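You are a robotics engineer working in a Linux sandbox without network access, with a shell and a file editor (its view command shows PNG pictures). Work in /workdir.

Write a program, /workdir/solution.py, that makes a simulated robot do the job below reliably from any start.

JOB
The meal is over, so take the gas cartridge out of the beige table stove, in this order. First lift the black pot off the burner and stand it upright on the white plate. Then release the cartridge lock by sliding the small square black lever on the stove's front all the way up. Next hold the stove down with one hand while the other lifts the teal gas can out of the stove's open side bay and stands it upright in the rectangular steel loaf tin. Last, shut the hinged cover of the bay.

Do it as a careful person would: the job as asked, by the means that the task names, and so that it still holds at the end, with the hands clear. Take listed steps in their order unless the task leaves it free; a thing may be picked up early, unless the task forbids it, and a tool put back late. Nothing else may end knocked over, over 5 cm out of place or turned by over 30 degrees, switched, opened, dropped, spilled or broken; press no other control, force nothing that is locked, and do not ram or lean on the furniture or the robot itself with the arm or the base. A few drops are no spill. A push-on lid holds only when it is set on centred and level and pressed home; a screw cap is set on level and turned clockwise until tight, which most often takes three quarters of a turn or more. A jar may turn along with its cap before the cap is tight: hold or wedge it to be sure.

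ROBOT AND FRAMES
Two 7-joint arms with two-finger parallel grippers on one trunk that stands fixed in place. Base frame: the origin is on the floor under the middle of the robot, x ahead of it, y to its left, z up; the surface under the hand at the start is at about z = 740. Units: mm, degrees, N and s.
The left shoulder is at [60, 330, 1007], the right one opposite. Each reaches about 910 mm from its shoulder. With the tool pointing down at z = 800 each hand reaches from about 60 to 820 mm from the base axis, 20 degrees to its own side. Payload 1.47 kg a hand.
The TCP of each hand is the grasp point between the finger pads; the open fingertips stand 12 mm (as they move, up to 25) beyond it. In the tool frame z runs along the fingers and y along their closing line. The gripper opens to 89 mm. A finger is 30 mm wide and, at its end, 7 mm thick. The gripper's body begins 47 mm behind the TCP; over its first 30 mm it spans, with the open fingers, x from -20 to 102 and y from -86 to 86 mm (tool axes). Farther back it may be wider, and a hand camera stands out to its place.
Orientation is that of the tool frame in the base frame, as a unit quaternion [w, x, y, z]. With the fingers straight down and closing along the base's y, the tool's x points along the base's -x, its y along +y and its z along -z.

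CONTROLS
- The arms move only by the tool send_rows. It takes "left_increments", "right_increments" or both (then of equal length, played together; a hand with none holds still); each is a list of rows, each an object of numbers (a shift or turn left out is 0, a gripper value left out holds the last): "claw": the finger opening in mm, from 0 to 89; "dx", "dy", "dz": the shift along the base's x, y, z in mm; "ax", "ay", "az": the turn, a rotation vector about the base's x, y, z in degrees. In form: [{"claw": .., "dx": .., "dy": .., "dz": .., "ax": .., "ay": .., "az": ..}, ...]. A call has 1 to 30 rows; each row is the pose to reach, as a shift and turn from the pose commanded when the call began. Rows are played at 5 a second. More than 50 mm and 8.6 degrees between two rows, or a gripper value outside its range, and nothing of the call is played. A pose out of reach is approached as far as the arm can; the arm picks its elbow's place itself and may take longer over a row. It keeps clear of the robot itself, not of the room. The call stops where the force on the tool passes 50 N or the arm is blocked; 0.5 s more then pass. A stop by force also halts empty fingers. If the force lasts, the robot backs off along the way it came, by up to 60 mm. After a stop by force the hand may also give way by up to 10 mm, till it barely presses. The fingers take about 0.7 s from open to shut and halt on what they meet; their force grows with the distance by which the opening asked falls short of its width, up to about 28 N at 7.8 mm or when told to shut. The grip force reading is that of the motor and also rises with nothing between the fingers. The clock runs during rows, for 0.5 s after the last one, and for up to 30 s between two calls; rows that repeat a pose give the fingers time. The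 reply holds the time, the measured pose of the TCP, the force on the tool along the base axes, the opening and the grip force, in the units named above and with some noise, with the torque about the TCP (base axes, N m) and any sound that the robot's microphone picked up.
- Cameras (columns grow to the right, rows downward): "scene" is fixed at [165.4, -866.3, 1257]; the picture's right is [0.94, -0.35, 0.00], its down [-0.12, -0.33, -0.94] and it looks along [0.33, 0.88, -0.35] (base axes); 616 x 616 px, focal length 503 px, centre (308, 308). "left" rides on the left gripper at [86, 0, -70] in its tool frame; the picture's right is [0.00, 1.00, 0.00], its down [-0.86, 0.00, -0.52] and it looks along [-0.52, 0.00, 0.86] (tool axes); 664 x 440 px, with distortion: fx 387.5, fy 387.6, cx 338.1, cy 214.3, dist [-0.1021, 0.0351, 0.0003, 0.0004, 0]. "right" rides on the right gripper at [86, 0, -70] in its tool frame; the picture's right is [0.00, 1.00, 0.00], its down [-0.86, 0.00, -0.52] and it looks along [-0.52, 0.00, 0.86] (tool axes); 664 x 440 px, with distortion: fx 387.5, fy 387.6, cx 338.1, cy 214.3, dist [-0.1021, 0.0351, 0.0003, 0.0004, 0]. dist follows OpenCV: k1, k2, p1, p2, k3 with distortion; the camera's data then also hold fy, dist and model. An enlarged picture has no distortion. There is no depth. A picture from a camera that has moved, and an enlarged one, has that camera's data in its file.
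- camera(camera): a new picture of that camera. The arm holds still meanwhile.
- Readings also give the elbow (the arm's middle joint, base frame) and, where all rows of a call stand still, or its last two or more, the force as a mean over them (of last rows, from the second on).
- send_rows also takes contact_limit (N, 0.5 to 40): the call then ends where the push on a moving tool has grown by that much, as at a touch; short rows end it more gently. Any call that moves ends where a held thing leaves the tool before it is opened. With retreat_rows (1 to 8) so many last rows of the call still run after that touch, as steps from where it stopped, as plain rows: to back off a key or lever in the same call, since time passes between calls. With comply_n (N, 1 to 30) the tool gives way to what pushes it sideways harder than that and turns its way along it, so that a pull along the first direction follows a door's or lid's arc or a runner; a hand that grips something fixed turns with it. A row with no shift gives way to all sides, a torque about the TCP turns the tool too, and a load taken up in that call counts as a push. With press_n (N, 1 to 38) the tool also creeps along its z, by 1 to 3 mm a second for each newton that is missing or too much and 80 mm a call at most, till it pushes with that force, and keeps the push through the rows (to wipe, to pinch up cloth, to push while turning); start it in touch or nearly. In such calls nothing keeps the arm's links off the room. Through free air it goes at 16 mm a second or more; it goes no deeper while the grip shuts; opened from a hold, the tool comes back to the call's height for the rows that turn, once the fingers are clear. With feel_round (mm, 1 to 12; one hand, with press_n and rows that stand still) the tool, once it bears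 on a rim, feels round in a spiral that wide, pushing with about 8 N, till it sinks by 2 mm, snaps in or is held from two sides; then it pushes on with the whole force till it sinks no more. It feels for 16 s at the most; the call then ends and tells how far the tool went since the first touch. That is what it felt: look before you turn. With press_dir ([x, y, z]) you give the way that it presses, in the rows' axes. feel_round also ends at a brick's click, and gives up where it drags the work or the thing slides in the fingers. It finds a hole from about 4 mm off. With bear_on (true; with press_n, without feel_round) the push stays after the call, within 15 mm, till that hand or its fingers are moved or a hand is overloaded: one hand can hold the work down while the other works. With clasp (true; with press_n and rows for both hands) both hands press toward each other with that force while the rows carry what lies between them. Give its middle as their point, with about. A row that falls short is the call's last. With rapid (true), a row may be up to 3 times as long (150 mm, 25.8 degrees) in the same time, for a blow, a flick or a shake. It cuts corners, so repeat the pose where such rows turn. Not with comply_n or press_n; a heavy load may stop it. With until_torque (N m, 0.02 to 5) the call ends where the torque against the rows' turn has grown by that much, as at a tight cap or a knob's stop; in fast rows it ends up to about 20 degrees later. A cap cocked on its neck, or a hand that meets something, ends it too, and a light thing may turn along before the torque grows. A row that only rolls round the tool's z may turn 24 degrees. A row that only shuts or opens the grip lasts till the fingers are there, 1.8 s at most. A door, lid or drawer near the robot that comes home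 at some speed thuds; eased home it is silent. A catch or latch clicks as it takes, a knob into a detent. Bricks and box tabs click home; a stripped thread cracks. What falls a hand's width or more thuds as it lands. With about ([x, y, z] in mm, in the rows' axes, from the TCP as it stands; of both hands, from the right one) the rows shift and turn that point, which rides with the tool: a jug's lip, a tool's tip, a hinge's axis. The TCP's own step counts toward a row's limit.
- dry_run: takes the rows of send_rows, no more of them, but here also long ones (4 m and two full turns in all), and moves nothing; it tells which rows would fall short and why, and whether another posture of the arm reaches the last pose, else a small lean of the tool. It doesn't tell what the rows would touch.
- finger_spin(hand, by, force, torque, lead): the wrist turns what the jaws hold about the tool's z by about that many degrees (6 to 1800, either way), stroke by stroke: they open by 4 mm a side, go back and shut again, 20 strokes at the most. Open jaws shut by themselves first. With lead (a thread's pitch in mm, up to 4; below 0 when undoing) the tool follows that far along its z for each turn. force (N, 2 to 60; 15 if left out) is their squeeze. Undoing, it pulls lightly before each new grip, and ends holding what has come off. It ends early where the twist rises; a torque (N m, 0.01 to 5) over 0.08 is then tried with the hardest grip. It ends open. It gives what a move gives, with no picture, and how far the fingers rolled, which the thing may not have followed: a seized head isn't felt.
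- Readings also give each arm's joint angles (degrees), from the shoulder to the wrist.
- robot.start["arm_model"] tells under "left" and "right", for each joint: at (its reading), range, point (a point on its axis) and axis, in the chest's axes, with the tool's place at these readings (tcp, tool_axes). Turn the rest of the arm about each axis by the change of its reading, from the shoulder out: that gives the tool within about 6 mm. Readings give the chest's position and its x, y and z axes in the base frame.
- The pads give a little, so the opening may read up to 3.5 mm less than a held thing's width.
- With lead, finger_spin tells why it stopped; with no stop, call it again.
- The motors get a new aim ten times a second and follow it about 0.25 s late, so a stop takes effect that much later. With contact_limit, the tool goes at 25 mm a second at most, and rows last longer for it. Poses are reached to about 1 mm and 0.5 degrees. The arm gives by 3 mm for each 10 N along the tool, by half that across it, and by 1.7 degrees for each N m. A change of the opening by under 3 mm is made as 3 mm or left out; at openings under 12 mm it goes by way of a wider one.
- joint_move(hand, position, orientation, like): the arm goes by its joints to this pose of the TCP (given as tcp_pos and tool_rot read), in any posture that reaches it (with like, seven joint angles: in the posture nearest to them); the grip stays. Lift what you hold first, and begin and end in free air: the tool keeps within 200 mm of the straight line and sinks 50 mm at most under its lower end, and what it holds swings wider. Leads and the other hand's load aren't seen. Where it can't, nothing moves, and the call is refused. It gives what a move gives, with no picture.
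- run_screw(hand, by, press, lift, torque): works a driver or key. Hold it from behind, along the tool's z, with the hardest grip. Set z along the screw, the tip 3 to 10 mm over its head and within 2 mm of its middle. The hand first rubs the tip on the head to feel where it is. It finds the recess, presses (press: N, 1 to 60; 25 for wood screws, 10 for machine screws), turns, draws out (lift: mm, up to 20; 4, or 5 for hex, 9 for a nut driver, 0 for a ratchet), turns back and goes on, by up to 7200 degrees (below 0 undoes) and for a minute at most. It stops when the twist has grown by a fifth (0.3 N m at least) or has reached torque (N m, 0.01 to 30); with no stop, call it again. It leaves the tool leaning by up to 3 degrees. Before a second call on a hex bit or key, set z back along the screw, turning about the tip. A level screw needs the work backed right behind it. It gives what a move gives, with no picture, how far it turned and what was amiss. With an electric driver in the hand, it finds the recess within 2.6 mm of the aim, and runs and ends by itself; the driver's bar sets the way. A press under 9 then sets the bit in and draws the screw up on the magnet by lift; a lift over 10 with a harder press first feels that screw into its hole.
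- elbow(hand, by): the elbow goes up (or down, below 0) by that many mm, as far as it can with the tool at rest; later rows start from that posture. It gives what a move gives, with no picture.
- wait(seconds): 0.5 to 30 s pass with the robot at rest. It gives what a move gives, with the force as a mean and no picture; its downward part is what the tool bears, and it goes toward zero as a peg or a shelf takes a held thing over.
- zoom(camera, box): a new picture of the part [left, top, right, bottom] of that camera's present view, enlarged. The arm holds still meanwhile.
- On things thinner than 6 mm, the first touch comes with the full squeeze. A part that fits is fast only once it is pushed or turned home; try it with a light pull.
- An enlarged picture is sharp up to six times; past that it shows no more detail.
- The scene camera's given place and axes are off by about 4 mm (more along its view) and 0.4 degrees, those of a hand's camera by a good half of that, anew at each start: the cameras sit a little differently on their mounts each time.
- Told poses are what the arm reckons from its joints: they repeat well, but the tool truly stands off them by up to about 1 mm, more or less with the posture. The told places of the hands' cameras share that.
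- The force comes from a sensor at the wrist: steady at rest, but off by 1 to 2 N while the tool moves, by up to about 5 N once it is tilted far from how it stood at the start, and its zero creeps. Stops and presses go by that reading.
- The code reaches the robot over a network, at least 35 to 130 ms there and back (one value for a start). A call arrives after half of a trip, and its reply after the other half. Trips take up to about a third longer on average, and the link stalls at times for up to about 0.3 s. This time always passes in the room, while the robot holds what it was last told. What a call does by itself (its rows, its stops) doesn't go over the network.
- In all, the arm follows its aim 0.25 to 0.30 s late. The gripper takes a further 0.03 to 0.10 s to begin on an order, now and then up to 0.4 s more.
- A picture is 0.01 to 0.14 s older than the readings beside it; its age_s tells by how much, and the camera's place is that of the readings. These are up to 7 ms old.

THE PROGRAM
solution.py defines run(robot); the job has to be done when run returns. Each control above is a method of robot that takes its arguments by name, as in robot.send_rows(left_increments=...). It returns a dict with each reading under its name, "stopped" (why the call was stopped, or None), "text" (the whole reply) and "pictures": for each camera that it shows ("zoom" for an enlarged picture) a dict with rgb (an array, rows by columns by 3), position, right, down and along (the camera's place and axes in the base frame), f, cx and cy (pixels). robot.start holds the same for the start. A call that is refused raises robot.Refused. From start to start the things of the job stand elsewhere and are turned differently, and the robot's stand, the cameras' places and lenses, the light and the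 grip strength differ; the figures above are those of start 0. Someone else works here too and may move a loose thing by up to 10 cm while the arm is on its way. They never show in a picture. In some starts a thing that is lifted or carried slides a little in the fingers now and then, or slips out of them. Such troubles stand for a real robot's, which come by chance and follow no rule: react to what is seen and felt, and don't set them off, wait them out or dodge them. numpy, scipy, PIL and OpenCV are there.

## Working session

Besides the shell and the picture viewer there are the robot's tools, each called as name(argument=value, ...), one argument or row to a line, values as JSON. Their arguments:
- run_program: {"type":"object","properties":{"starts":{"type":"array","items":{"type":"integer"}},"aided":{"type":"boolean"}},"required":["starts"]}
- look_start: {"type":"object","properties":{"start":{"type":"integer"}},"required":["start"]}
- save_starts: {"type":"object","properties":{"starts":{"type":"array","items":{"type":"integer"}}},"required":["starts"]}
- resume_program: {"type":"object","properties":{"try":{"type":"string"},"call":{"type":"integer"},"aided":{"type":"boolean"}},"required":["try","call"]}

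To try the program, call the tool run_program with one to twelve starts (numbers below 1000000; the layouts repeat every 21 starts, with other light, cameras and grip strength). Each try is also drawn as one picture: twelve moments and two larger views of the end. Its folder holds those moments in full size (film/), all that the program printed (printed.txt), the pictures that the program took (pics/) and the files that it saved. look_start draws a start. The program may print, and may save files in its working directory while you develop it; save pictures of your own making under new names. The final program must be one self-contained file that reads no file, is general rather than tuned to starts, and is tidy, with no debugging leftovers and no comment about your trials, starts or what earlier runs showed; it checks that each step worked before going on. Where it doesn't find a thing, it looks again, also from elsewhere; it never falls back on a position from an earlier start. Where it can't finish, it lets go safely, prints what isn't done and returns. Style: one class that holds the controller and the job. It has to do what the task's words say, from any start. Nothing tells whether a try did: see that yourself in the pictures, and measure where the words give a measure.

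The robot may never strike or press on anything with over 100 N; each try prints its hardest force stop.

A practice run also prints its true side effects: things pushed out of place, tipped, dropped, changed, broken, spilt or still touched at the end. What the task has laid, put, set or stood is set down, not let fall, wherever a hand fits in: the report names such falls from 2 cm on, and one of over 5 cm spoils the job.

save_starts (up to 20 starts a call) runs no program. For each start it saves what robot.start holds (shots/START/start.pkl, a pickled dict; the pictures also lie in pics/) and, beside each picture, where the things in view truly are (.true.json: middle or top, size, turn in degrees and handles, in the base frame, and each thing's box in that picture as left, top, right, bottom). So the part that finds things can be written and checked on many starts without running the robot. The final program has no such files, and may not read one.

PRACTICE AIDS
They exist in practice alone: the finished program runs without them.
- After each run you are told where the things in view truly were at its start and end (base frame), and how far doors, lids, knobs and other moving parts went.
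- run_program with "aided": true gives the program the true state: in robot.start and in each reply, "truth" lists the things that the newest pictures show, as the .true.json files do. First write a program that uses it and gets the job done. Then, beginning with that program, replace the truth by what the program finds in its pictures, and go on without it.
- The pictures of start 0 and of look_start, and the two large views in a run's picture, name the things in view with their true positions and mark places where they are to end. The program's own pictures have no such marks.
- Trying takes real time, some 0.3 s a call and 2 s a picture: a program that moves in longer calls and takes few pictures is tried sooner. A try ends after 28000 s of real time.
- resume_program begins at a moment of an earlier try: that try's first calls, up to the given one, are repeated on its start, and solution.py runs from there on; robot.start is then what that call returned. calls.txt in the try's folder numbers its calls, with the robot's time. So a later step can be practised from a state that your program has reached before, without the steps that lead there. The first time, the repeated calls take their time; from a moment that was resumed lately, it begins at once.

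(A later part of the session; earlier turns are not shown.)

```bash
cd /workdir; cat runs/008_start3/log.txt; grep -l REFUSED runs/008_*/log.txt
```

```text
jm [5, -51, 1, 142, -2, 58, 7] 0.0 dt 3.7 right t 3.7 p [399.9, -300.2, 1129.8] z [ 0.513 -0.001 -0.858] F [0.0, -0.1, 0.4] M [0.04, 0.03, 0.06] w 88.8 g 0.0 q [5, -51, 1, 142, -3, 58, 7]  
jm [28, -38, 7, 134, -15, 59, 39] 0.0 dt 4.4 left t 8.1 p [400.4, 150.3, 1130.0] z [ 0.514 -0.001 -0.858] F [-0.4, 0.3, 0.3] M [-0.04, -0.03, -0.03] w 88.8 g 0.1 q [26, -39, 8, 134, -14, 59, 38]  
jm [28, -39, 7, 134, -15, 59, 39] 0.0 dt 1.6 right t 9.7 p [399.8, -149.5, 1130.3] z [ 0.511 -0.001 -0.859] F [0.2, 0.0, 0.1] M [0.03, 0.03, 0.06] w 88.8 g 0.0 q [27, -38, 8, 134, -14, 59, 38]  
   TRUE lunch plate {'centre': [757.0, 133.0, 751.0], 'yaw': -69.0, 'tilt': 0}
   TRUE steel loaf tin {'centre': [835.0, -169.0, 770.0], 'yaw': -102.0, 'tilt': 0}
   TRUE earthenware pot {'centre': [432.0, 50.0, 887.0], 'yaw': 97.0, 'tilt': 0}
   TRUE table gas stove {'centre': [437.0, 5.0, 794.0], 'yaw': -83.0, 'tilt': 0}
 left t 13.1 p [719.1, 148.6, 1111.4] z [ 0.584  0.004 -0.812] F [-0.4, 0.4, 0.2] M [-0.04, -0.03, -0.05] w 88.8 g 0.0 q [17, 16, 1, 87, -16, 44, 26]  
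 right t 13.1 p [719.6, -170.1, 1110.3] z [ 0.593  0.001 -0.805] F [0.1, 0.0, 0.2] M [0.03, 0.02, 0.05] w 88.8 g 0.0 q [17, 14, -1, 90, -14, 41, 23]  
   TRUE lunch plate {'centre': [757.0, 133.0, 751.0], 'yaw': -69.0, 'tilt': 0}
   TRUE steel loaf tin {'centre': [835.0, -169.0, 770.0], 'yaw': -102.0, 'tilt': 0}
jm [39, -27, 6, 140, -20, 43, 45] 0.0 dt 2.9 left t 16.0 p [397.4, 56.9, 1042.3] z [ 0.493 -0.095 -0.865] F [-0.4, 0.5, 0.1] M [-0.05, -0.06, -0.03] w 88.8 g 0.1 q [37, -27, 7, 140, -19, 43, 44]  
jm [16, 24, -6, 99, -89, -35, 71] 0.0 dt 2.4 right t 18.4 p [638.1, -8.1, 1035.0] z [ 0.569  0.674 -0.472] F [0.5, 0.2, -0.3] M [0.04, 0.04, 0.04] w 88.8 g 0.0 q [16, 24, -5, 100, -90, -34, 71]  
   TRUE earthenware pot {'centre': [432.0, 50.0, 887.0], 'yaw': 97.0, 'tilt': 0}
   TRUE lunch plate {'centre': [757.0, 133.0, 751.0], 'yaw': -69.0, 'tilt': 0}
 left t 20.1 p [445.7, 120.9, 971.9] z [ 0.491 -0.099 -0.865] F [-0.3, 0.4, 0.5] M [-0.05, -0.02, -0.04] w 44.8 g 0.1 q [31, -23, -1, 149, -22, 26, 37]  
 left t 20.9 p [445.2, 120.9, 952.8] z [ 0.491 -0.097 -0.866] F [-0.5, 0.2, 0.3] M [-0.02, -0.05, -0.02] w 44.8 g 0.1 q [30, -21, 0, 151, -25, 23, 39]  
down left t 23.2 p [446.4, 120.3, 911.5] z [ 0.491 -0.098 -0.865] F [-0.4, 0.4, 0.4] M [-0.04, -0.02, -0.04] w 44.8 g 0.1 q [25, -15, 3, 153, -32, 15, 46]  
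grip left t 24.8 p [446.4, 120.8, 911.5] z [ 0.489 -0.106 -0.866] F [-0.2, 2.8, 1.2] M [-0.32, 0.08, -0.11] w 9.2 g 27.8 q [25, -15, 2, 154, -31, 14, 45]  
   TRUE earthenware pot {'centre': [432.0, 49.0, 887.0], 'yaw': 97.0, 'tilt': 0}
lift left t 27.1 p [445.6, 120.6, 946.7] z [ 0.466 -0.196 -0.863] F [-0.4, 0.0, -7.9] M [0.58, -0.15, -0.02] w 10.4 g 27.6 q [35, -21, -7, 153, -16, 17, 32]  
   TRUE earthenware pot {'centre': [431.0, 49.0, 922.0], 'yaw': 97.0, 'tilt': 1}
   TRUE lunch plate {'centre': [757.0, 133.0, 751.0], 'yaw': -69.0, 'tilt': 0}
carry left t 31.2 p [748.5, 204.5, 948.5] z [ 0.509 -0.062 -0.858] F [-0.3, 0.4, -8.1] M [0.57, 0.04, -0.04] w 10.7 g 27.6 q [24, 28, -16, 96, 10, 26, 13]  
   TRUE earthenware pot {'centre': [756.0, 132.0, 925.0], 'yaw': 114.0, 'tilt': 1}
   TRUE lunch plate {'centre': [757.0, 133.0, 751.0], 'yaw': -69.0, 'tilt': 0}
over left t 33.5 p [748.5, 204.8, 855.6] z [ 0.512 -0.058 -0.857] F [-0.4, 0.2, -7.5] M [0.59, 0.07, -0.03] w 10.7 g 28.2 q [22, 36, -13, 100, 13, 14, 10]  
   TRUE earthenware pot {'centre': [756.0, 132.0, 832.0], 'yaw': 114.0, 'tilt': 1}
   TRUE lunch plate {'centre': [757.0, 133.0, 751.0], 'yaw': -69.0, 'tilt': 0}
 left t 34.4 p [749.8, 205.2, 847.2] z [ 0.514 -0.055 -0.856] F [-0.3, 0.3, -7.8] M [0.57, 0.03, -0.03] w 10.7 g 27.9 q [22, 37, -12, 100, 14, 14, 10]  
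set left t 37.0 p [749.8, 206.0, 810.0] z [ 0.518 -0.059 -0.853] F [0.3, 0.0, -6.9] M [0.5, 0.03, 0.05] w 10.4 g 28.2 q [20, 41, -10, 100, 15, 9, 9] STOP stopped in row 2 (left hand): the force on the tool changed by as much as was asked; the commanded pose now lies on the row's line, as far along as the tool got
   TRUE earthenware pot {'centre': [757.0, 133.0, 787.0], 'yaw': 114.0, 'tilt': 2}
   TRUE lunch plate {'centre': [757.0, 134.0, 751.0], 'yaw': -70.0, 'tilt': 0}
open left t 38.3 p [750.0, 205.9, 810.3] z [ 0.518 -0.059 -0.853] F [-0.4, 0.2, 0.5] M [-0.02, -0.02, -0.02] w 35.1 g 0.1 q [20, 41, -10, 100, 15, 9, 9]  
 left t 39.7 p [739.3, 206.4, 919.8] z [ 0.516 -0.061 -0.855] F [-0.4, -0.1, 0.3] M [0.01, -0.04, -0.01] w 35.1 g 0.1 q [25, 28, -15, 101, 11, 21, 12]  
   TRUE earthenware pot {'centre': [757.0, 133.0, 787.0], 'yaw': 114.0, 'tilt': 2}
   TRUE lunch plate {'centre': [757.0, 134.0, 751.0], 'yaw': -70.0, 'tilt': 0}
 left t 41.1 p [709.5, 205.7, 1020.3] z [ 0.518 -0.059 -0.853] F [-0.5, 0.4, 0.0] M [-0.04, -0.07, -0.04] w 35.1 g 0.1 q [29, 16, -19, 101, 5, 32, 17]  
jm [38, -27, 1, 134, 0, 73, 16] 0.0 dt 2.5 left t 43.6 p [323.3, 116.9, 1020.2] z [ 0. -0. -1.] F [-0.2, 0.1, 0.3] M [-0.02, -0.01, -0.01] w 35.1 g 0.1 q [37, -27, 1, 134, 1, 73, 15]  
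jm [12, 26, 0, 100, 0, 12, 0] 0.0 dt 3.4 right t 47.0 p [764.9, -183.4, 975.6] z [ 0.656  0.136 -0.743] F [0.1, -0.1, 0.2] M [0.05, 0.03, 0.06] w 88.8 g 0.1 q [12, 26, 0, 100, 0, 12, 1]  
   TRUE steel loaf tin {'centre': [835.0, -169.0, 770.0], 'yaw': -102.0, 'tilt': 0}
 right t 48.2 p [744.5, -183.4, 1034.2] z [ 0.655  0.136 -0.744] F [-0.1, 0.0, -0.5] M [0.04, -0.05, 0.05] w 88.8 g 0.0 q [12, 18, 0, 101, -1, 18, 1]  
jm [40, -35, 7, 139, -19, 52, 49] 0.0 dt 2.1 right t 50.3 p [365.6, -74.0, 1080.3] z [ 0.512  0.062 -0.857] F [0.0, 0.0, 0.0] M [0.02, 0.0, 0.04] w 88.8 g 0.2 q [38, -35, 9, 139, -18, 52, 48]  
   TRUE table gas stove {'centre': [437.0, 5.0, 794.0], 'yaw': -83.0, 'tilt': 0}
   TRUE butane can {'centre': [453.0, -110.0, 844.0], 'yaw': 97.0, 'tilt': 0}
 right t 52.2 p [239.8, -66.3, 924.4] z [ 0.512  0.062 -0.857] F [0.1, -0.1, 0.2] M [0.05, 0.02, 0.05] w 88.8 g 0.0 q [45, -43, 27, 166, -14, 39, 70]  
   TRUE table gas stove {'centre': [437.0, 5.0, 794.0], 'yaw': -83.0, 'tilt': 0}
 left t 53.9 p [317.0, 113.6, 859.4] z [-0.002  0.    -1.   ] F [-0.1, 0.0, 0.3] M [0.0, 0.0, -0.01] w 0.0 g 21.1 q [37, -16, 3, 153, 1, 43, 16]  
touch left t 55.5 p [318.2, 112.5, 844.1] z [ 0. -0. -1.] F [-0.3, 0.2, 1.0] M [0.03, -0.02, 0.0] w 0.0 g 21.2 q [37, -14, 4, 154, 1, 40, 16] STOP stopped in row 1 (left hand): the force on the tool changed by as much as was asked; the commanded pose now lies on the row's line, as far along as the tool got
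press left t 57.4 p [318.2, 112.4, 844.1] z [ 0. -0. -1.] F [-6.1, 5.7, 17.6] M [0.12, 0.17, -0.02] w 0.0 g 21.8 q [37, -13, 4, 154, 1, 40, 16]  
 right t 58.8 p [272.1, -61.9, 815.3] z [ 0.513  0.062 -0.856] F [-0.1, 0.5, 0.3] M [-0.02, 0.0, 0.01] w 44.4 g 0.0 q [4, -24, 57, 168, -38, 9, 92]  
at lever right t 60.6 p [283.5, -61.0, 787.8] z [ 0.512  0.064 -0.857] F [-0.2, -0.1, 0.3] M [0.03, -0.01, 0.04] w 44.4 g 0.1 q [-22, -26, 80, 166, -44, 0, 99]  
grip right t 62.2 p [283.0, -60.5, 788.4] z [ 0.51   0.068 -0.858] F [-0.3, 3.6, 0.2] M [-0.19, 0.03, 0.02] w 24.8 g 27.5 q [-22, -25, 80, 166, -44, 0, 98]  
up12 right t 63.3 p [283.2, -60.7, 799.2] z [ 0.508  0.066 -0.859] F [-2.2, 3.7, 0.3] M [0.26, 0.15, 0.15] w 24.8 g 28.3 q [-13, -22, 70, 165, -47, 4, 99]  
up21 right t 64.3 p [283.3, -60.4, 810.3] z [ 0.508  0.068 -0.859] F [-0.4, 3.4, -1.5] M [0.36, 0.17, 0.24] w 24.8 g 28.0 q [-4, -22, 61, 166, -45, 7, 96]  
up32 right t 65.8 p [283.1, -60.7, 812.8] z [ 0.506  0.068 -0.86 ] F [1.3, 2.1, -0.7] M [-0.15, 0.1, 0.1] w 24.8 g 27.6 q [-1, -22, 59, 166, -44, 8, 94] STOP stopped in row 4 (right hand): the force on the tool changed by as much as was asked; the commanded pose now lies on the row's line, as far along as the tool got
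 left t 65.8 p [318.3, 112.3, 844.1] z [ 0. -0. -1.] F [-6.2, 4.8, 17.6] M [0.17, 0.17, 0.04] w 0.0 g 22.0 q [37, -13, 4, 154, 1, 40, 16] STOP stopped in row 4 (right hand): the force on the tool changed by as much as was asked; the commanded pose now lies on the row's line, as far along as the tool got
 right t 67.2 p [283.6, -61.9, 813.2] z [ 0.508  0.068 -0.859] F [-0.1, -0.1, -0.1] M [0.04, -0.02, 0.04] w 44.0 g 0.1 q [-1, -22, 59, 166, -44, 7, 94]  
 right t 68.8 p [238.6, -66.1, 925.1] z [ 0.511  0.063 -0.857] F [-0.1, -0.1, 0.3] M [0.04, 0.0, 0.04] w 44.0 g 0.1 q [46, -43, 26, 166, -15, 40, 71]  
   TRUE gas can lock lever {'centre': [302.0, -59.0, 799.0], 'now': 0.0}
   TRUE table gas stove {'centre': [437.0, 5.0, 794.0], 'yaw': -83.0, 'tilt': 0}
 right t 70.3 p [362.6, -91.9, 974.1] z [ 0.749 -0.15  -0.645] F [0.1, 0.1, 0.2] M [0.02, 0.02, 0.06] w 84.0 g 0.1 q [13, -38, 42, 157, -36, 35, 90]  
   TRUE butane can {'centre': [453.0, -110.0, 844.0], 'yaw': 97.0, 'tilt': 0}
 right t 71.5 p [403.1, -101.2, 936.7] z [ 0.752 -0.147 -0.643] F [-0.1, -0.4, 0.2] M [0.06, 0.02, 0.11] w 84.0 g 0.2 q [-3, -31, 49, 156, -50, 24, 101]  
at can right t 74.3 p [445.5, -107.8, 904.4] z [ 0.751 -0.144 -0.644] F [0.0, -0.1, 0.3] M [0.03, 0.02, 0.07] w 84.0 g 0.0 q [-26, -23, 64, 150, -68, 18, 115]  
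   TRUE butane can {'centre': [453.0, -110.0, 844.0], 'yaw': 97.0, 'tilt': 0}
grip right t 76.1 p [446.0, -108.3, 904.7] z [ 0.753 -0.144 -0.642] F [-0.3, -0.8, 2.6] M [0.07, -0.03, 0.07] w 60.7 g 27.5 q [-26, -23, 64, 150, -69, 18, 115]  
   TRUE butane can {'centre': [453.0, -110.0, 845.0], 'yaw': 97.0, 'tilt': 0}
up8 right t 77.3 p [446.0, -108.2, 912.0] z [ 0.751 -0.146 -0.644] F [0.0, -0.1, -2.6] M [0.05, 0.05, 0.08] w 60.7 g 27.5 q [-24, -24, 61, 151, -66, 18, 112]  
out right t 80.1 p [445.7, -108.8, 1082.8] z [ 0.753 -0.144 -0.642] F [0.0, -0.2, -3.0] M [0.05, 0.02, 0.09] w 60.7 g 27.7 q [7, -34, 30, 142, -33, 37, 71]  
 left t 80.1 p [318.4, 112.2, 844.1] z [ 0. -0. -1.] F [-5.3, 1.9, 17.9] M [0.26, 0.29, 0.04] w 0.0 g 21.2 q [37, -13, 4, 154, 1, 40, 16]  
   TRUE butane can {'centre': [452.0, -111.0, 1023.0], 'yaw': 97.0, 'tilt': 0}
   TRUE steel loaf tin {'centre': [835.0, -169.0, 770.0], 'yaw': -102.0, 'tilt': 0}
 right t 82.6 p [639.3, -209.2, 1080.9] z [ 0.753  0.153 -0.64 ] F [-0.1, 0.0, -3.1] M [0.03, 0.02, 0.05] w 60.7 g 28.2 q [22, -5, -11, 129, -5, 7, 4]  
   TRUE butane can {'centre': [646.0, -209.0, 1020.0], 'yaw': 119.0, 'tilt': 0}
   TRUE steel loaf tin {'centre': [835.0, -169.0, 770.0], 'yaw': -102.0, 'tilt': 0}
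 right t 85.0 p [826.9, -170.5, 1080.3] z [ 0.751  0.156 -0.642] F [-0.1, -0.1, -2.7] M [0.02, 0.05, 0.05] w 60.7 g 27.7 q [18, 32, -7, 79, 8, 19, -5]  
 right t 86.6 p [827.8, -170.9, 971.3] z [ 0.749  0.157 -0.643] F [-0.2, -0.3, -2.6] M [0.05, 0.04, 0.08] w 60.7 g 27.8 q [15, 38, -4, 87, 10, 5, -8]  
   TRUE butane can {'centre': [834.0, -169.0, 910.0], 'yaw': 119.0, 'tilt': 0}
   TRUE steel loaf tin {'centre': [835.0, -169.0, 770.0], 'yaw': -102.0, 'tilt': 0}
 right t 87.6 p [828.5, -171.2, 971.1] z [ 0.749  0.157 -0.643] F [-0.2, -0.2, -3.0] M [0.04, 0.01, 0.07] w 60.7 g 27.9 q [15, 38, -4, 87, 10, 5, -8]  
set right t 91.7 p [828.9, -170.3, 897.2] z [ 0.751  0.155 -0.642] F [0.4, -0.2, -0.2] M [0.02, -0.05, 0.08] w 60.7 g 27.5 q [14, 45, -1, 88, 10, -3, -9] STOP stopped in row 3 (right hand): the force on the tool changed by as much as was asked; the commanded pose now lies on the row's line, as far along as the tool got
   TRUE butane can {'centre': [835.0, -169.0, 837.0], 'yaw': 119.0, 'tilt': 0}
   TRUE steel loaf tin {'centre': [835.0, -169.0, 770.0], 'yaw': -102.0, 'tilt': 0}
 right t 93.0 p [828.7, -170.4, 897.5] z [ 0.751  0.155 -0.642] F [0.0, -0.2, 0.3] M [0.05, 0.04, 0.07] w 84.4 g 0.0 q [14, 45, -1, 88, 10, -3, -9]  
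 right t 94.5 p [738.6, -189.1, 973.5] z [ 0.751  0.155 -0.642] F [0.1, 0.0, 0.3] M [0.04, 0.04, 0.06] w 84.4 g 0.1 q [14, 22, -1, 113, 10, -5, -9]  
   TRUE butane can {'centre': [835.0, -169.0, 836.0], 'yaw': 119.0, 'tilt': 0}
   TRUE steel loaf tin {'centre': [835.0, -169.0, 770.0], 'yaw': -102.0, 'tilt': 0}
 right t 95.7 p [738.9, -190.2, 1024.1] z [ 0.75   0.154 -0.644] F [0.2, 0.4, -0.3] M [0.01, -0.02, 0.03] w 0.0 g 20.5 q [17, 17, -5, 110, 9, 3, -7]  
jm [18, -30, 1, 141, -3, 55, 14] 0.0 dt 2.0 right t 97.7 p [423.3, -213.4, 1019.8] z [ 0.26   0.031 -0.965] F [0.1, -0.1, 0.1] M [0.02, 0.0, 0.02] w 0.0 g 20.7 q [17, -30, 2, 141, -3, 55, 13]  
 right t 99.4 p [414.7, -224.0, 905.5] z [ 0.254  0.03  -0.967] F [-0.2, -0.1, 0.1] M [0.02, -0.04, 0.02] w 0.0 g 20.8 q [16, -24, 2, 156, -4, 34, 14]  
push right t 102.1 p [408.7, -174.4, 904.7] z [ 0.254  0.03  -0.967] F [0.0, 0.0, 0.2] M [0.02, 0.0, 0.02] w 0.0 g 20.6 q [18, -21, 8, 154, -4, 34, 22]  
push right t 104.3 p [403.7, -140.1, 900.4] z [ 0.258  0.038 -0.965] F [0.0, -0.1, 0.1] M [0.02, -0.01, 0.01] w 0.0 g 20.5 q [19, -18, 12, 152, -4, 32, 27]  
push right t 106.0 p [402.5, -118.5, 884.9] z [ 0.255  0.028 -0.967] F [-0.1, -0.3, 0.1] M [0.05, -0.02, 0.02] w 0.0 g 20.8 q [19, -14, 15, 150, -6, 30, 32]  
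push right t 107.5 p [400.5, -105.8, 865.2] z [ 0.256  0.036 -0.966] F [-0.1, -0.1, 0.2] M [0.03, -0.02, 0.02] w 0.0 g 20.2 q [18, -10, 17, 151, -9, 26, 36]  
    TEXT heard: thud
push right t 109.0 p [400.6, -105.2, 852.8] z [ 0.256  0.036 -0.966] F [-0.2, -0.1, 0.0] M [0.03, -0.04, 0.02] w 0.0 g 20.5 q [17, -8, 18, 151, -11, 24, 38] STOP stopped in row 1 (right hand): the force on the tool changed by as much as was asked; the commanded pose now lies on the row's line, as far along as the tool got
 right t 111.2 p [365.0, -74.4, 1079.6] z [ 0.512  0.062 -0.857] F [-0.1, -0.2, 0.2] M [0.04, -0.01, 0.04] w 88.8 g 0.1 q [23, -38, 21, 140, -7, 50, 39]  
   TRUE gas can cover {'centre': [453.0, -109.0, 824.0], 'now': -0.0}
 left t 112.9 p [317.8, 113.1, 986.6] z [ 0.002 -0.    -1.   ] F [-0.1, -0.2, -0.1] M [0.03, -0.01, 0.01] w 0.0 g 21.1 q [36, -27, 4, 139, 2, 68, 16]  
```

```bash
cd /workdir; for d in runs/008_*; do echo == $d; grep -E "^(up12|up21|up32|lift|out|set)|TEXT" $d/log.txt | grep -v "^ left" | sed -E 's/ z \[[^]]*\]//; s/ q \[.*//' | cut -c1-130; done | head -120
```

```text
== runs/008_start12
lift left t 29.6 p [471.9, 163.8, 946.8] F [0.4, -1.6, -9.2] M [0.75, -0.23, 0.09] w 10.7 g 27.4
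set left t 39.6 p [771.0, 168.3, 820.5] F [1.2, -1.5, -7.9] M [0.68, 0.06, 0.14] w 10.5 g 27.6
up12 right t 66.4 p [290.0, 2.1, 799.6] F [-0.2, -2.8, -1.4] M [0.07, -0.03, -0.16] w 25.2 g 28.1
up21 right t 67.4 p [290.0, 2.5, 809.0] F [-0.2, -3.7, -1.2] M [-0.03, 0.12, -0.11] w 25.2 g 28.3
up32 right t 69.0 p [289.9, 2.3, 813.2] F [-1.3, -3.1, -1.5] M [-0.02, -0.14, -0.11] w 25.2 g 27.9
out right t 85.4 p [443.7, -63.6, 1082.1] F [0.3, -0.8, -2.4] M [0.13, 0.15, 0.08] w 60.9 g 27.9
set right t 97.3 p [860.9, -135.2, 898.8] F [0.4, -0.5, -0.4] M [0.1, -0.06, 0.05] w 60.9 g 27.5
    TEXT heard: thud
== runs/008_start13
lift left t 28.6 p [351.9, 143.1, 946.8] F [0.9, 0.3, -7.6] M [0.58, -0.08, -0.04] w 10.8 g 28.1
set left t 38.4 p [615.7, 79.5, 808.7] F [2.0, 0.2, -5.8] M [0.54, 0.08, 0.08] w 10.3 g 28.5
up12 right t 65.3 p [181.2, -28.9, 799.9] F [0.2, 4.7, -1.5] M [-0.06, 0.11, -0.01] w 25.3 g 27.8
up21 right t 66.3 p [180.9, -29.1, 809.4] F [1.5, 4.6, -0.9] M [-0.28, -0.09, -0.27] w 25.3 g 27.9
up32 right t 67.8 p [181.2, -29.0, 813.1] F [1.2, 2.4, 0.2] M [0.24, 0.22, 0.14] w 25.3 g 28.2
out right t 82.6 p [337.6, -85.4, 1082.3] F [-0.8, 0.1, -1.2] M [0.05, 0.16, 0.01] w 60.7 g 27.7
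set right t 95.3 p [864.7, -19.2, 903.6] F [0.4, -0.1, -0.1] M [0.02, -0.04, 0.06] w 60.7 g 28.3
    TEXT heard: thud
== runs/008_start15
lift left t 25.9 p [472.1, 212.6, 946.3] F [-0.8, -0.8, -8.7] M [0.6, -0.26, 0.03] w 10.7 g 28.4
set left t 34.8 p [674.8, 297.2, 808.1] F [0.4, -0.8, -4.4] M [0.45, 0.02, 0.03] w 10.0 g 27.4
up12 right t 60.9 p [289.8, 52.9, 799.3] F [0.6, -0.8, -2.2] M [0.44, 0.06, 0.23] w 24.8 g 28.0
up21 right t 62.0 p [289.9, 52.7, 809.9] F [1.3, -0.3, -2.3] M [0.39, 0.19, 0.29] w 24.8 g 28.1
up32 right t 63.6 p [289.8, 53.0, 813.5] F [0.8, 0.3, -2.7] M [0.21, -0.04, 0.13] w 24.8 g 27.9
out right t 80.2 p [444.9, -14.1, 1080.9] F [-0.3, -1.5, -4.1] M [0.16, -0.08, 0.2] w 60.7 g 28.1
set right t 92.0 p [751.8, -101.6, 894.7] F [0.9, -1.2, -2.1] M [0.12, -0.1, 0.19] w 60.7 g 27.8
    TEXT heard: thud
== runs/008_start16
lift left t 29.0 p [458.5, 118.7, 947.5] F [-0.1, -0.3, -8.7] M [0.59, -0.26, 0.03] w 10.8 g 23.3
set left t 39.7 p [858.3, 225.2, 809.3] F [-1.3, -0.5, -6.2] M [0.48, 0.07, -0.05] w 10.4 g 22.8
up12 right t 65.6 p [264.9, -28.0, 800.0] F [0.5, 5.3, -2.2] M [-0.03, 0.16, 0.03] w 24.8 g 23.0
up21 right t 66.6 p [264.8, -27.9, 810.5] F [2.4, 4.3, -2.4] M [0.2, 0.14, 0.22] w 25.2 g 22.7
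up32 right t 68.0 p [264.8, -28.2, 814.0] F [2.7, 4.1, -2.2] M [0.19, 0.05, 0.07] w 24.8 g 23.1
out right t 82.9 p [413.6, -105.9, 1082.5] F [-0.2, 0.4, -3.2] M [-0.04, 0.01, -0.03] w 60.8 g 22.8
set right t 94.9 p [748.4, -93.6, 896.0] F [1.0, 0.0, -0.9] M [-0.12, -0.03, 0.0] w 60.8 g 23.0
    TEXT heard: thud
== runs/008_start18
lift left t 26.7 p [522.7, 162.2, 946.5] F [-0.4, -0.4, -7.9] M [0.52, -0.27, 0.04] w 10.8 g 28.0
set left t 35.0 p [740.9, 198.3, 824.2] F [0.4, 0.3, -7.2] M [0.55, 0.09, 0.05] w 10.8 g 28.1
up12 right t 59.5 p [340.0, 2.4, 799.3] F [0.8, -2.9, -0.5] M [-0.15, 0.25, -0.12] w 24.8 g 28.0
up21 right t 60.4 p [339.8, 2.4, 809.2] F [1.1, -3.6, -1.7] M [0.06, 0.0, -0.21] w 24.8 g 27.8
up32 right t 62.0 p [339.8, 2.6, 813.5] F [-0.4, -5.5, 0.4] M [0.09, 0.33, 0.07] w 24.8 g 27.8
out right t 75.5 p [494.2, -63.0, 1081.5] F [0.8, -0.7, -2.8] M [0.11, 0.15, 0.03] w 60.7 g 28.0
set right t 86.1 p [774.5, -147.1, 898.3] F [1.3, -0.7, -0.4] M [0.06, 0.03, 0.04] w 60.7 g 28.3
    TEXT heard: thud
== runs/008_start3
lift left t 27.1 p [445.6, 120.6, 946.7] F [-0.4, 0.0, -7.9] M [0.58, -0.15, -0.02] w 10.4 g 27.6
set left t 37.0 p [749.8, 206.0, 810.0] F [0.3, 0.0, -6.9] M [0.5, 0.03, 0.05] w 10.4 g 28.2
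up12 right t 63.3 p [283.2, -60.7, 799.2] F [-2.2, 3.7, 0.3] M [0.26, 0.15, 0.15] w 24.8 g 28.3
up21 right t 64.3 p [283.3, -60.4, 810.3] F [-0.4, 3.4, -1.5] M [0.36, 0.17, 0.24] w 24.8 g 28.0
up32 right t 65.8 p [283.1, -60.7, 812.8] F [1.3, 2.1, -0.7] M [-0.15, 0.1, 0.1] w 24.8 g 27.6
out right t 80.1 p [445.7, -108.8, 1082.8] F [0.0, -0.2, -3.0] M [0.05, 0.02, 0.09] w 60.7 g 27.7
set right t 91.7 p [828.9, -170.3, 897.2] F [0.4, -0.2, -0.2] M [0.02, -0.05, 0.08] w 60.7 g 27.5
    TEXT heard: thud
== runs/008_start4
lift left t 26.6 p [426.6, 201.4, 946.2] F [-0.4, -0.2, -8.5] M [0.57, -0.31, -0.01] w 11.1 g 28.2
set left t 36.9 p [837.8, 292.5, 819.6] F [0.3, -0.5, -7.3] M [0.44, 0.01, 0.06] w 10.5 g 28.0
up12 right t 63.2 p [239.7, 46.5, 799.8] F [1.5, 0.7, -1.7] M [-0.07, 0.05, -0.1] w 24.8 g 27.9
up21 right t 64.2 p [239.9, 46.3, 809.2] F [1.9, 0.5, -1.7] M [0.07, 0.14, 0.15] w 24.8 g 28.3
up32 right t 65.8 p [239.6, 46.5, 813.3] F [0.3, -2.1, -1.0] M [-0.12, 0.36, 0.07] w 24.8 g 28.0
out right t 80.6 p [391.6, -25.7, 1080.6] F [1.0, -0.2, -3.3] M [0.05, 0.09, -0.04] w 60.8 g 27.9
set right t 92.3 p [762.7, -145.8, 894.6] F [0.9, -0.2, -2.1] M [0.02, 0.14, 0.05] w 60.8 g 27.8
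    TEXT heard: thud
== runs/008_start5
lift left t 29.8 p [423.1, 113.1, 947.2] F [0.5, 0.7, -8.5] M [0.51, -0.21, -0.03] w 10.9 g 27.1
set left t 39.1 p [793.7, 124.8, 810.3] F [-0.1, 0.1, -8.0] M [0.55, 0.01, -0.02] w 10.4 g 26.8
up12 right t 66.1 p [239.7, -47.8, 799.7] F [-0.1, -1.1, -2.2] M [-0.26, 0.2, -0.06] w 24.8 g 27.0
up21 right t 67.2 p [239.8, -47.8, 808.7] F [-0.8, -2.5, -2.1] M [-0.39, 0.12, -0.25] w 24.8 g 26.9
up32 right t 68.6 p [239.7, -47.8, 813.4] F [-2.6, -5.3, 1.1] M [-0.07, -0.02, -0.18] w 24.8 g 26.9
out right t 83.6 p [394.0, -113.8, 1081.5] F [0.0, -0.4, -3.2] M [0.03, 0.08, 0.0] w 60.8 g 26.7
set right t 96.7 p [834.3, -257.0, 895.3] F [0.1, 0.0, -0.9] M [0.0, 0.0, -0.01] w 60.8 g 27.2
    TEXT heard: thud
== runs/008_start7
lift left t 26.8 p [451.5, 80.7, 946.3] F [0.3, 0.1, -8.0] M [0.58, -0.1, -0.04] w 10.8 g 28.0
set left t 35.7 p [728.2, 146.6, 812.6] F [-0.3, -0.4, -6.2] M [0.47, 0.0, -0.04] w 10.5 g 27.9
up12 right t 60.8 p [280.4, -93.4, 799.7] F [0.6, -2.1, -2.5] M [-0.27, 0.2, 0.06] w 24.8 g 27.7
up21 right t 61.7 p [280.8, -93.5, 808.7] F [0.5, -2.9, -2.7] M [-0.11, 0.22, 0.12] w 24.8 g 28.5
up32 right t 63.2 p [280.9, -93.4, 813.7] F [-0.3, -1.8, -2.7] M [-0.16, 0.0, -0.03] w 24.8 g 27.5
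out right t 76.8 p [439.2, -148.5, 1081.9] F [1.1, -0.3, -3.8] M [-0.04, 0.04, 0.05] w 60.8 g 27.7
set right t 87.7 p [757.1, -237.3, 901.2] F [0.2, 0.3, -2.5] M [-0.09, 0.06, 0.03] w 60.8 g 27.5
    TEXT heard: thud
== runs/008_start8
lift left t 26.9 p [422.4, 213.8, 946.0] F [0.0, 0.0, -8.6] M [0.6, -0.19, -0.01] w 10.6 g 27.6
set left t 37.3 p [755.9, 153.2, 807.9] F [1.2, 0.6, -4.7] M [0.5, 0.05, 0.06] w 9.9 g 27.5
up12 right t 63.8 p [239.8, 53.0, 799.6] F [1.5, 1.5, -1.8] M [0.0, 0.21, 0.13] w 24.7 g 28.5
up21 right t 64.7 p [240.0, 52.8, 810.0] F [1.5, 1.1, -2.0] M [0.15, 0.12, 0.08] w 24.7 g 28.5
up32 right t 66.2 p [240.2, 52.7, 813.5] F [0.2, 0.2, -0.5] M [-0.11, 0.15, 0.07] w 24.7 g 28.0
out right t 81.7 p [395.1, -13.1, 1080.7] F [0.0, 0.1, -3.0] M [0.01, 0.04, 0.02] w 60.8 g 27.3
set right t 94.3 p [839.0, -197.1, 895.1] F [-0.3, -0.1, -1.6] M [0.01, 0.09, 0.03] w 60.8 g 27.8
    TEXT heard: thud
```

```bash
cd /workdir; for d in runs/008_*; do echo == $d; grep -E "TRUE (earthenware pot|butane can)" $d/log.txt | sed -E "s/   TRUE (earthenware|butane) //; s/\{'centre': //; s/'//g; s/\.0//g" | tr '\n' ' ' | sed -E 's/yaw: //g; s/tilt: /t/g; s/\}//g'; echo; done | cut -c1-900 | head -30; ls runs/008_start3; cat dev/truth.py dev/mont.py
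```

```text
== runs/008_start12
pot [450, 95, 887], 90, t0 pot [450, 95, 887], 90, t0 pot [450, 94, 887], 90, t0 pot [448, 94, 922], 89, t1 pot [783, 91, 912], 113, t7 pot [782, 90, 820], 113, t7 pot [778, 93, 789], 112, t6 pot [780, 93, 787], 113, t3 can [452, -66, 844], 90, t0 can [452, -66, 844], 90, t0 can [452, -66, 844], 90, t0 can [453, -66, 845], 91, t0 can [452, -66, 1022], 91, t0 can [683, -172, 1020], 123, t1 can [868, -123, 908], 123, t1 can [868, -129, 837], 123, t0 can [868, -129, 837], 123, t0 
== runs/008_start13
pot [334, 73, 887], 94, t0 pot [334, 73, 887], 94, t0 pot [334, 72, 887], 94, t0 pot [334, 72, 922], 94, t0 pot [606, 5, 923], 99, t1 pot [606, 5, 832], 99, t1 pot [605, 6, 787], 99, t4 pot [605, 6, 787], 99, t3 can [346, -88, 844], 94, t0 can [346, -88, 844], 94, t0 can [346, -88, 844], 94, t0 can [346, -88, 845], 94, t0 can [346, -88, 1016], 94, t1 can [694, -84, 1014], 129, t0 can [872, -15, 901], 129, t0 can [873, -16, 837], 129, t0 can [873, -16, 836], 129, t0 
== runs/008_start15
pot [450, 145, 887], 90, t0 pot [450, 145, 887], 90, t0 pot [449, 144, 887], 90, t0 pot [450, 143, 922], 89, t1 pot [693, 223, 923], 120, t1 pot [693, 221, 834], 120, t1 pot [692, 223, 788], 121, t4 pot [692, 223, 787], 121, t3 can [452, -16, 844], 90, t0 can [452, -16, 844], 90, t0 can [452, -16, 844], 90, t0 can [452, -16, 845], 90, t0 can [452, -17, 1023], 90, t0 can [576, -159, 1023], 126, t0 can [758, -96, 912], 126, t0 can [759, -98, 837], 126, t0 can [759, -98, 836], 126, t0 
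== runs/008_start16
pot [431, 52, 887], 86, t0 pot [431, 52, 887], 86, t0 pot [431, 51, 887], 86, t0 pot [431, 50, 922], 85, t1 pot [872, 151, 922], 118, t1 pot [873, 153, 830], 118, t1 pot [872, 152, 787], 118, t3 pot [872, 152, 787], 117, t2 can [421, -109, 844], 86, t0 can [421, -109, 844], 86, t0 can [421, -109, 844], 86, t0 can [421, -109, 845], 86, t0 can [421, -109, 1023], 86, t0 can [572, -155, 1022], 126, t0 can [754, -93, 910], 127, t0 can [756, -92, 837], 127, t0 can [756, -92, 836], 127, t0 
== runs/008_start18
pot [500, 95, 887], 90, t0 pot [500, 95, 887], 90, t0 pot [500, 95, 887], 90, t0 pot [499, 93, 914], 89, t1 pot [753, 122, 912], 114, t2 pot [755, 119, 817], 114, t3 pot [750, 123, 788], 114, t3 pot [751, 122, 787], 114, t1 can [502, -66, 844], 90, t0 can [502, -66, 844], 90, t0 can [502, -66, 844], 90, t0 can [503, -65, 845], 90, t0 can [502, -66, 1023], 90, t0 can [598, -194, 1019], 122, t0 can [784, -147, 907], 122, t0 can [783, -145, 837], 122, t0 can [783, -145, 836], 122, t0 
== runs/008_start3
pot [432, 50, 887], 97, t0 pot [432, 50, 887], 97, t0 pot [432, 49, 887], 97, t0 pot [431, 49, 922], 97, t1 pot [756, 132, 925], 114, t1 pot [756, 132, 832], 114, t1 pot [757, 133, 787], 114, t2 pot [757, 133, 787], 114, t2 can [453, -110, 844], 97, t0 can [453, -110, 844], 97, t0 can [453, -110, 844], 97, t0 can [453, -110, 845], 97, t0 can [452, -111, 1023], 97, t0 can [646, -209, 1020], 119, t0 can [834, -169, 910], 119, t0 can [835, -169, 837], 119, t0 can [835, -169, 836], 119, t0 
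== runs/008_start4
pot [402, 134, 887], 88, t0 pot [402, 134, 887], 88, t0 pot [402, 134, 887], 88, t0 pot [402, 132, 910], 88, t3 pot [861, 221, 915], 123, t4 pot [862, 221, 822], 123, t4 pot [858, 221, 788], 123, t4 pot [860, 221, 787], 123, t2 can [399, -28, 844], 88, t0 can [399, -28, 844], 88, t0 can [399, -28, 844], 88, t0 can [399, -28, 845], 88, t0 can [399, -28, 1022], 88, t0 can [585, -192, 1023], 123, t1 can [770, -143, 912], 123, t1 can [771, -144, 837], 123, t0 can [771, -144, 836], 122, t0 
== runs/008_start5
pot [400, 45, 887], 90, t0 pot [400, 45, 887], 90, t0 pot [399, 44, 887], 90, t0 pot [400, 43, 923], 89, t1 pot [796, 50, 921], 109, t1 pot [796, 49, 833], 109, t1 pot [796, 50, 787], 109, t2 pot [796, 51, 787], 109, t1 can [402, -116, 844], 90, t0 can [402, -116, 844], 90, t0 can [402, -116, 844], 90, t0 can [403, -116, 845], 90, t0 can [402, -116, 1022], 90, t0 can [652, -273, 1022], 113, t0 can [843, -254, 912], 113, t0 can [843, -256, 837], 114, t0 can [843, -256, 836], 114, t0 
== runs/008_start7
pot [434, 10, 887], 94, t0 pot [434, 10, 887], 94, t0 pot [434, 9, 887], 94, t0 pot [433, 10, 921], 94, t0 pot [727, 70, 921], 108, t1 pot [727, 71, 829], 109, t2 pot [728, 72, 787], 108, t3 pot [728, 72, 787], 108, t3 can [447, -151, 844], 94, t0 can [447, -151, 844], 94, t0 can [447, -151, 844], 94, t0 can [448, -151, 845], 94, t0 can [448, -150, 1017], 94, t0 can [576, -262, 1016], 115, t1 can [764, -236, 906], 116, t0 can [766, -236, 837], 115, t0 can [766, -236, 836], 115, t0 
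== runs/008_start8
pot [400, 145, 887], 90, t0 pot [400, 145, 887], 90, t0 pot [400, 144, 887], 90, t0 pot [398, 144, 922], 89, t1 pot [757, 79, 924], 110, t1 pot [757, 79, 832], 110, t1 pot [758, 79, 787], 110, t4 pot [758, 78, 787], 110, t3 can [402, -16, 844], 90, t0 can [402, -16, 844], 90, t0 can [402, -16, 844], 90, t0 can [402, -16, 845], 90, t0 can [403, -16, 1022], 90, t0 can [658, -228, 1023], 118, t0 can [847, -195, 910], 118, t0 can [847, -196, 837], 118, t0 can [846, -197, 836], 118, t0 
ahead.pkl
ahead.png
calls.txt
can0.pkl
can0.png
can1.pkl
can1.png
can2.pkl
can2.png
can3.pkl
can3.png
can4.pkl
can4.png
can5.pkl
can5.png
can6.pkl
can6.png
cover0.pkl
cover0.png
cover1.pkl
cover1.png
film
film.png
hover0.pkl
hover0.png
hover1.pkl
hover1.png
intin.pkl
intin.png
lever.pkl
lever.png
lever2.pkl
lever2.png
log.txt
over.pkl
over.png
pics
placed.pkl
placed.png
plate.pkl
plate.png
pot.pkl
pot.png
potgrip.pkl
potgrip.png
potheld.pkl
potheld.png
printed.txt
s1l.pkl
s1l.png
s1r.pkl
s1r.png
s2l.pkl
s2l.png
s2r.pkl
s2r.png
set.pkl
set.png
solution.py
stove.pkl
stove.png
tin.pkl
tin.png
tinz.pkl
tinz.png
import json,glob,pickle,numpy as np
def things(s):
    out={}
    for c in ('scene','left','right'):
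        for t in json.load(open(f'/workdir/shots/{s}/pics/000_{c}.true.json'))['things']:
            out.setdefault(t['name'],t)
    return out
def start(s): return pickle.load(open(f'/workdir/shots/{s}/start.pkl','rb'))
import sys
from PIL import Image, ImageDraw
def mont(files,out,cols=3,w=600):
    ims=[Image.open(f).convert('RGB') for f in files]
    ims=[i.resize((w,int(i.height*w/i.width)),Image.LANCZOS) for i in ims]
    rows=[ims[i:i+cols] for i in range(0,len(ims),cols)]
    H=[max(i.height for i in r) for r in rows]
    W=Image.new('RGB',(cols*w,sum(H))); y=0;k=0
    for r,h in zip(rows,H):
        for j,i in enumerate(r):
            ImageDraw.Draw(i).text((3,3),files[k][-40:],fill=(255,0,255)); k+=1
            W.paste(i,(j*w,y))
        y+=h
    W.save(out)
if __name__=='__main__': mont(sys.argv[3:],'/workdir/dev/m.png',int(sys.argv[1]),int(sys.argv[2]))
```

```bash
cd /workdir; for d in runs/008_*; do echo -n "$d: "; grep -E "TRUE (lunch plate|steel)" $d/log.txt | sed -E "s/   TRUE (lunch|steel loaf) //; s/\{'centre': //; s/'//g; s/\.0//g; s/, tilt.*//" | sort -u | tr '\n' ' '; echo; done; python3 dev/mont.py 3 600 runs/008_start12/{s1l,s1r,s2l,s2r,pot,plate,potheld,hover1,placed}.png
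```

```text
runs/008_start12: plate [778, 93, 751], yaw: 169 plate [778, 94, 751], yaw: 169 plate [779, 93, 751], yaw: 169 tin [868, -128, 770], yaw: -31 
runs/008_start13: plate [606, 7, 751], yaw: -76 tin [872, -16, 770], yaw: -175 
runs/008_start15: plate [692, 224, 751], yaw: -7 plate [692, 225, 751], yaw: -7 tin [759, -98, 770], yaw: -68 
runs/008_start16: plate [872, 153, 751], yaw: 89 plate [872, 154, 751], yaw: 89 tin [755, -92, 770], yaw: 152 
runs/008_start18: plate [750, 123, 751], yaw: 84 plate [751, 123, 751], yaw: 84 tin [783, -146, 770], yaw: 148 
runs/008_start3: plate [757, 133, 751], yaw: -69 plate [757, 134, 751], yaw: -70 tin [835, -169, 770], yaw: -102 
runs/008_start4: plate [858, 222, 751], yaw: 148 plate [859, 222, 751], yaw: 148 tin [770, -143, 770], yaw: 165 
runs/008_start5: plate [796, 51, 751], yaw: 32 plate [796, 52, 751], yaw: 32 tin [842, -254, 770], yaw: -24 
runs/008_start7: plate [728, 73, 751], yaw: 59 plate [728, 74, 751], yaw: 59 tin [764, -236, 770], yaw: 61 
runs/008_start8: plate [758, 80, 751], yaw: 51 tin [847, -195, 770], yaw: 141 
```

View /workdir/dev/m.png

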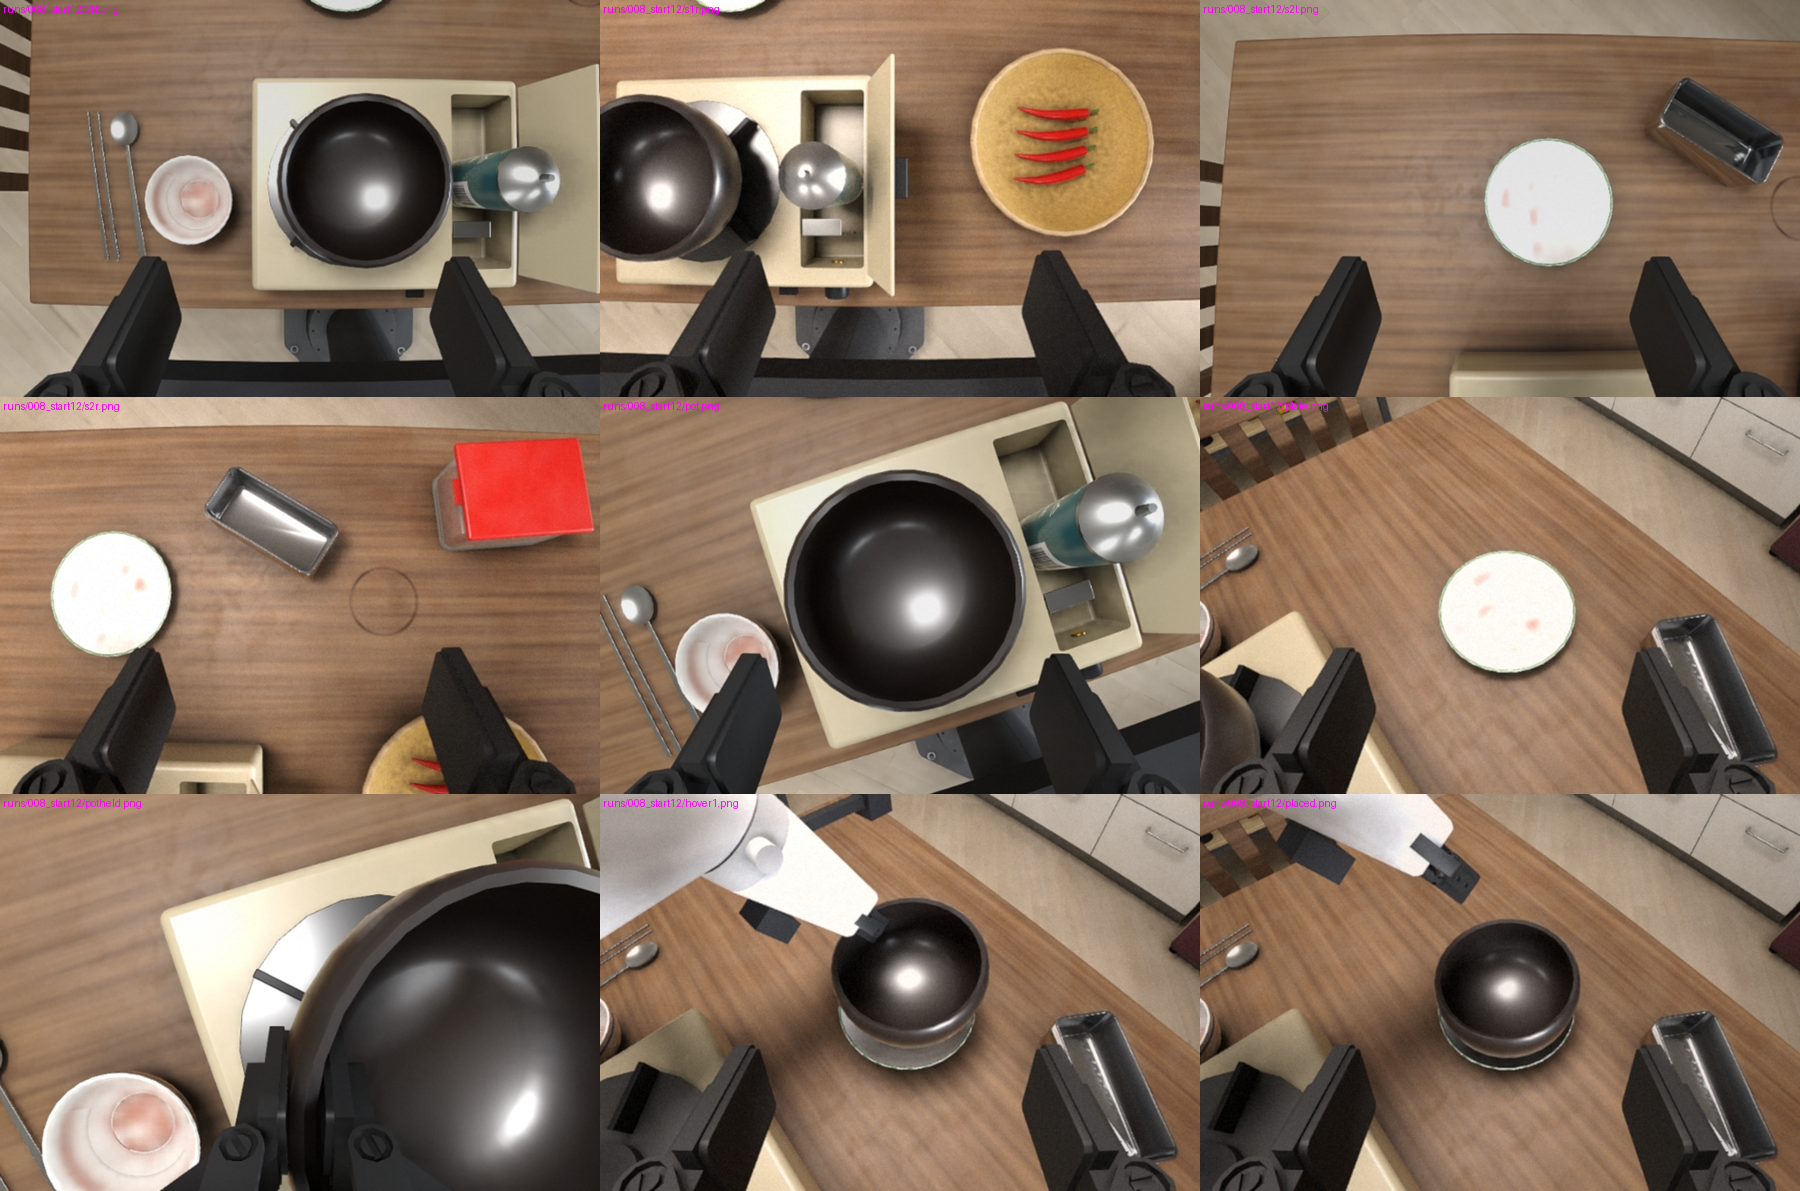

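```bash
cd /workdir; python3 dev/mont.py 4 470 runs/008_start*/s2r.png runs/007_start{0,2,6,11}/s2r.png
```

```text
(no output)
```

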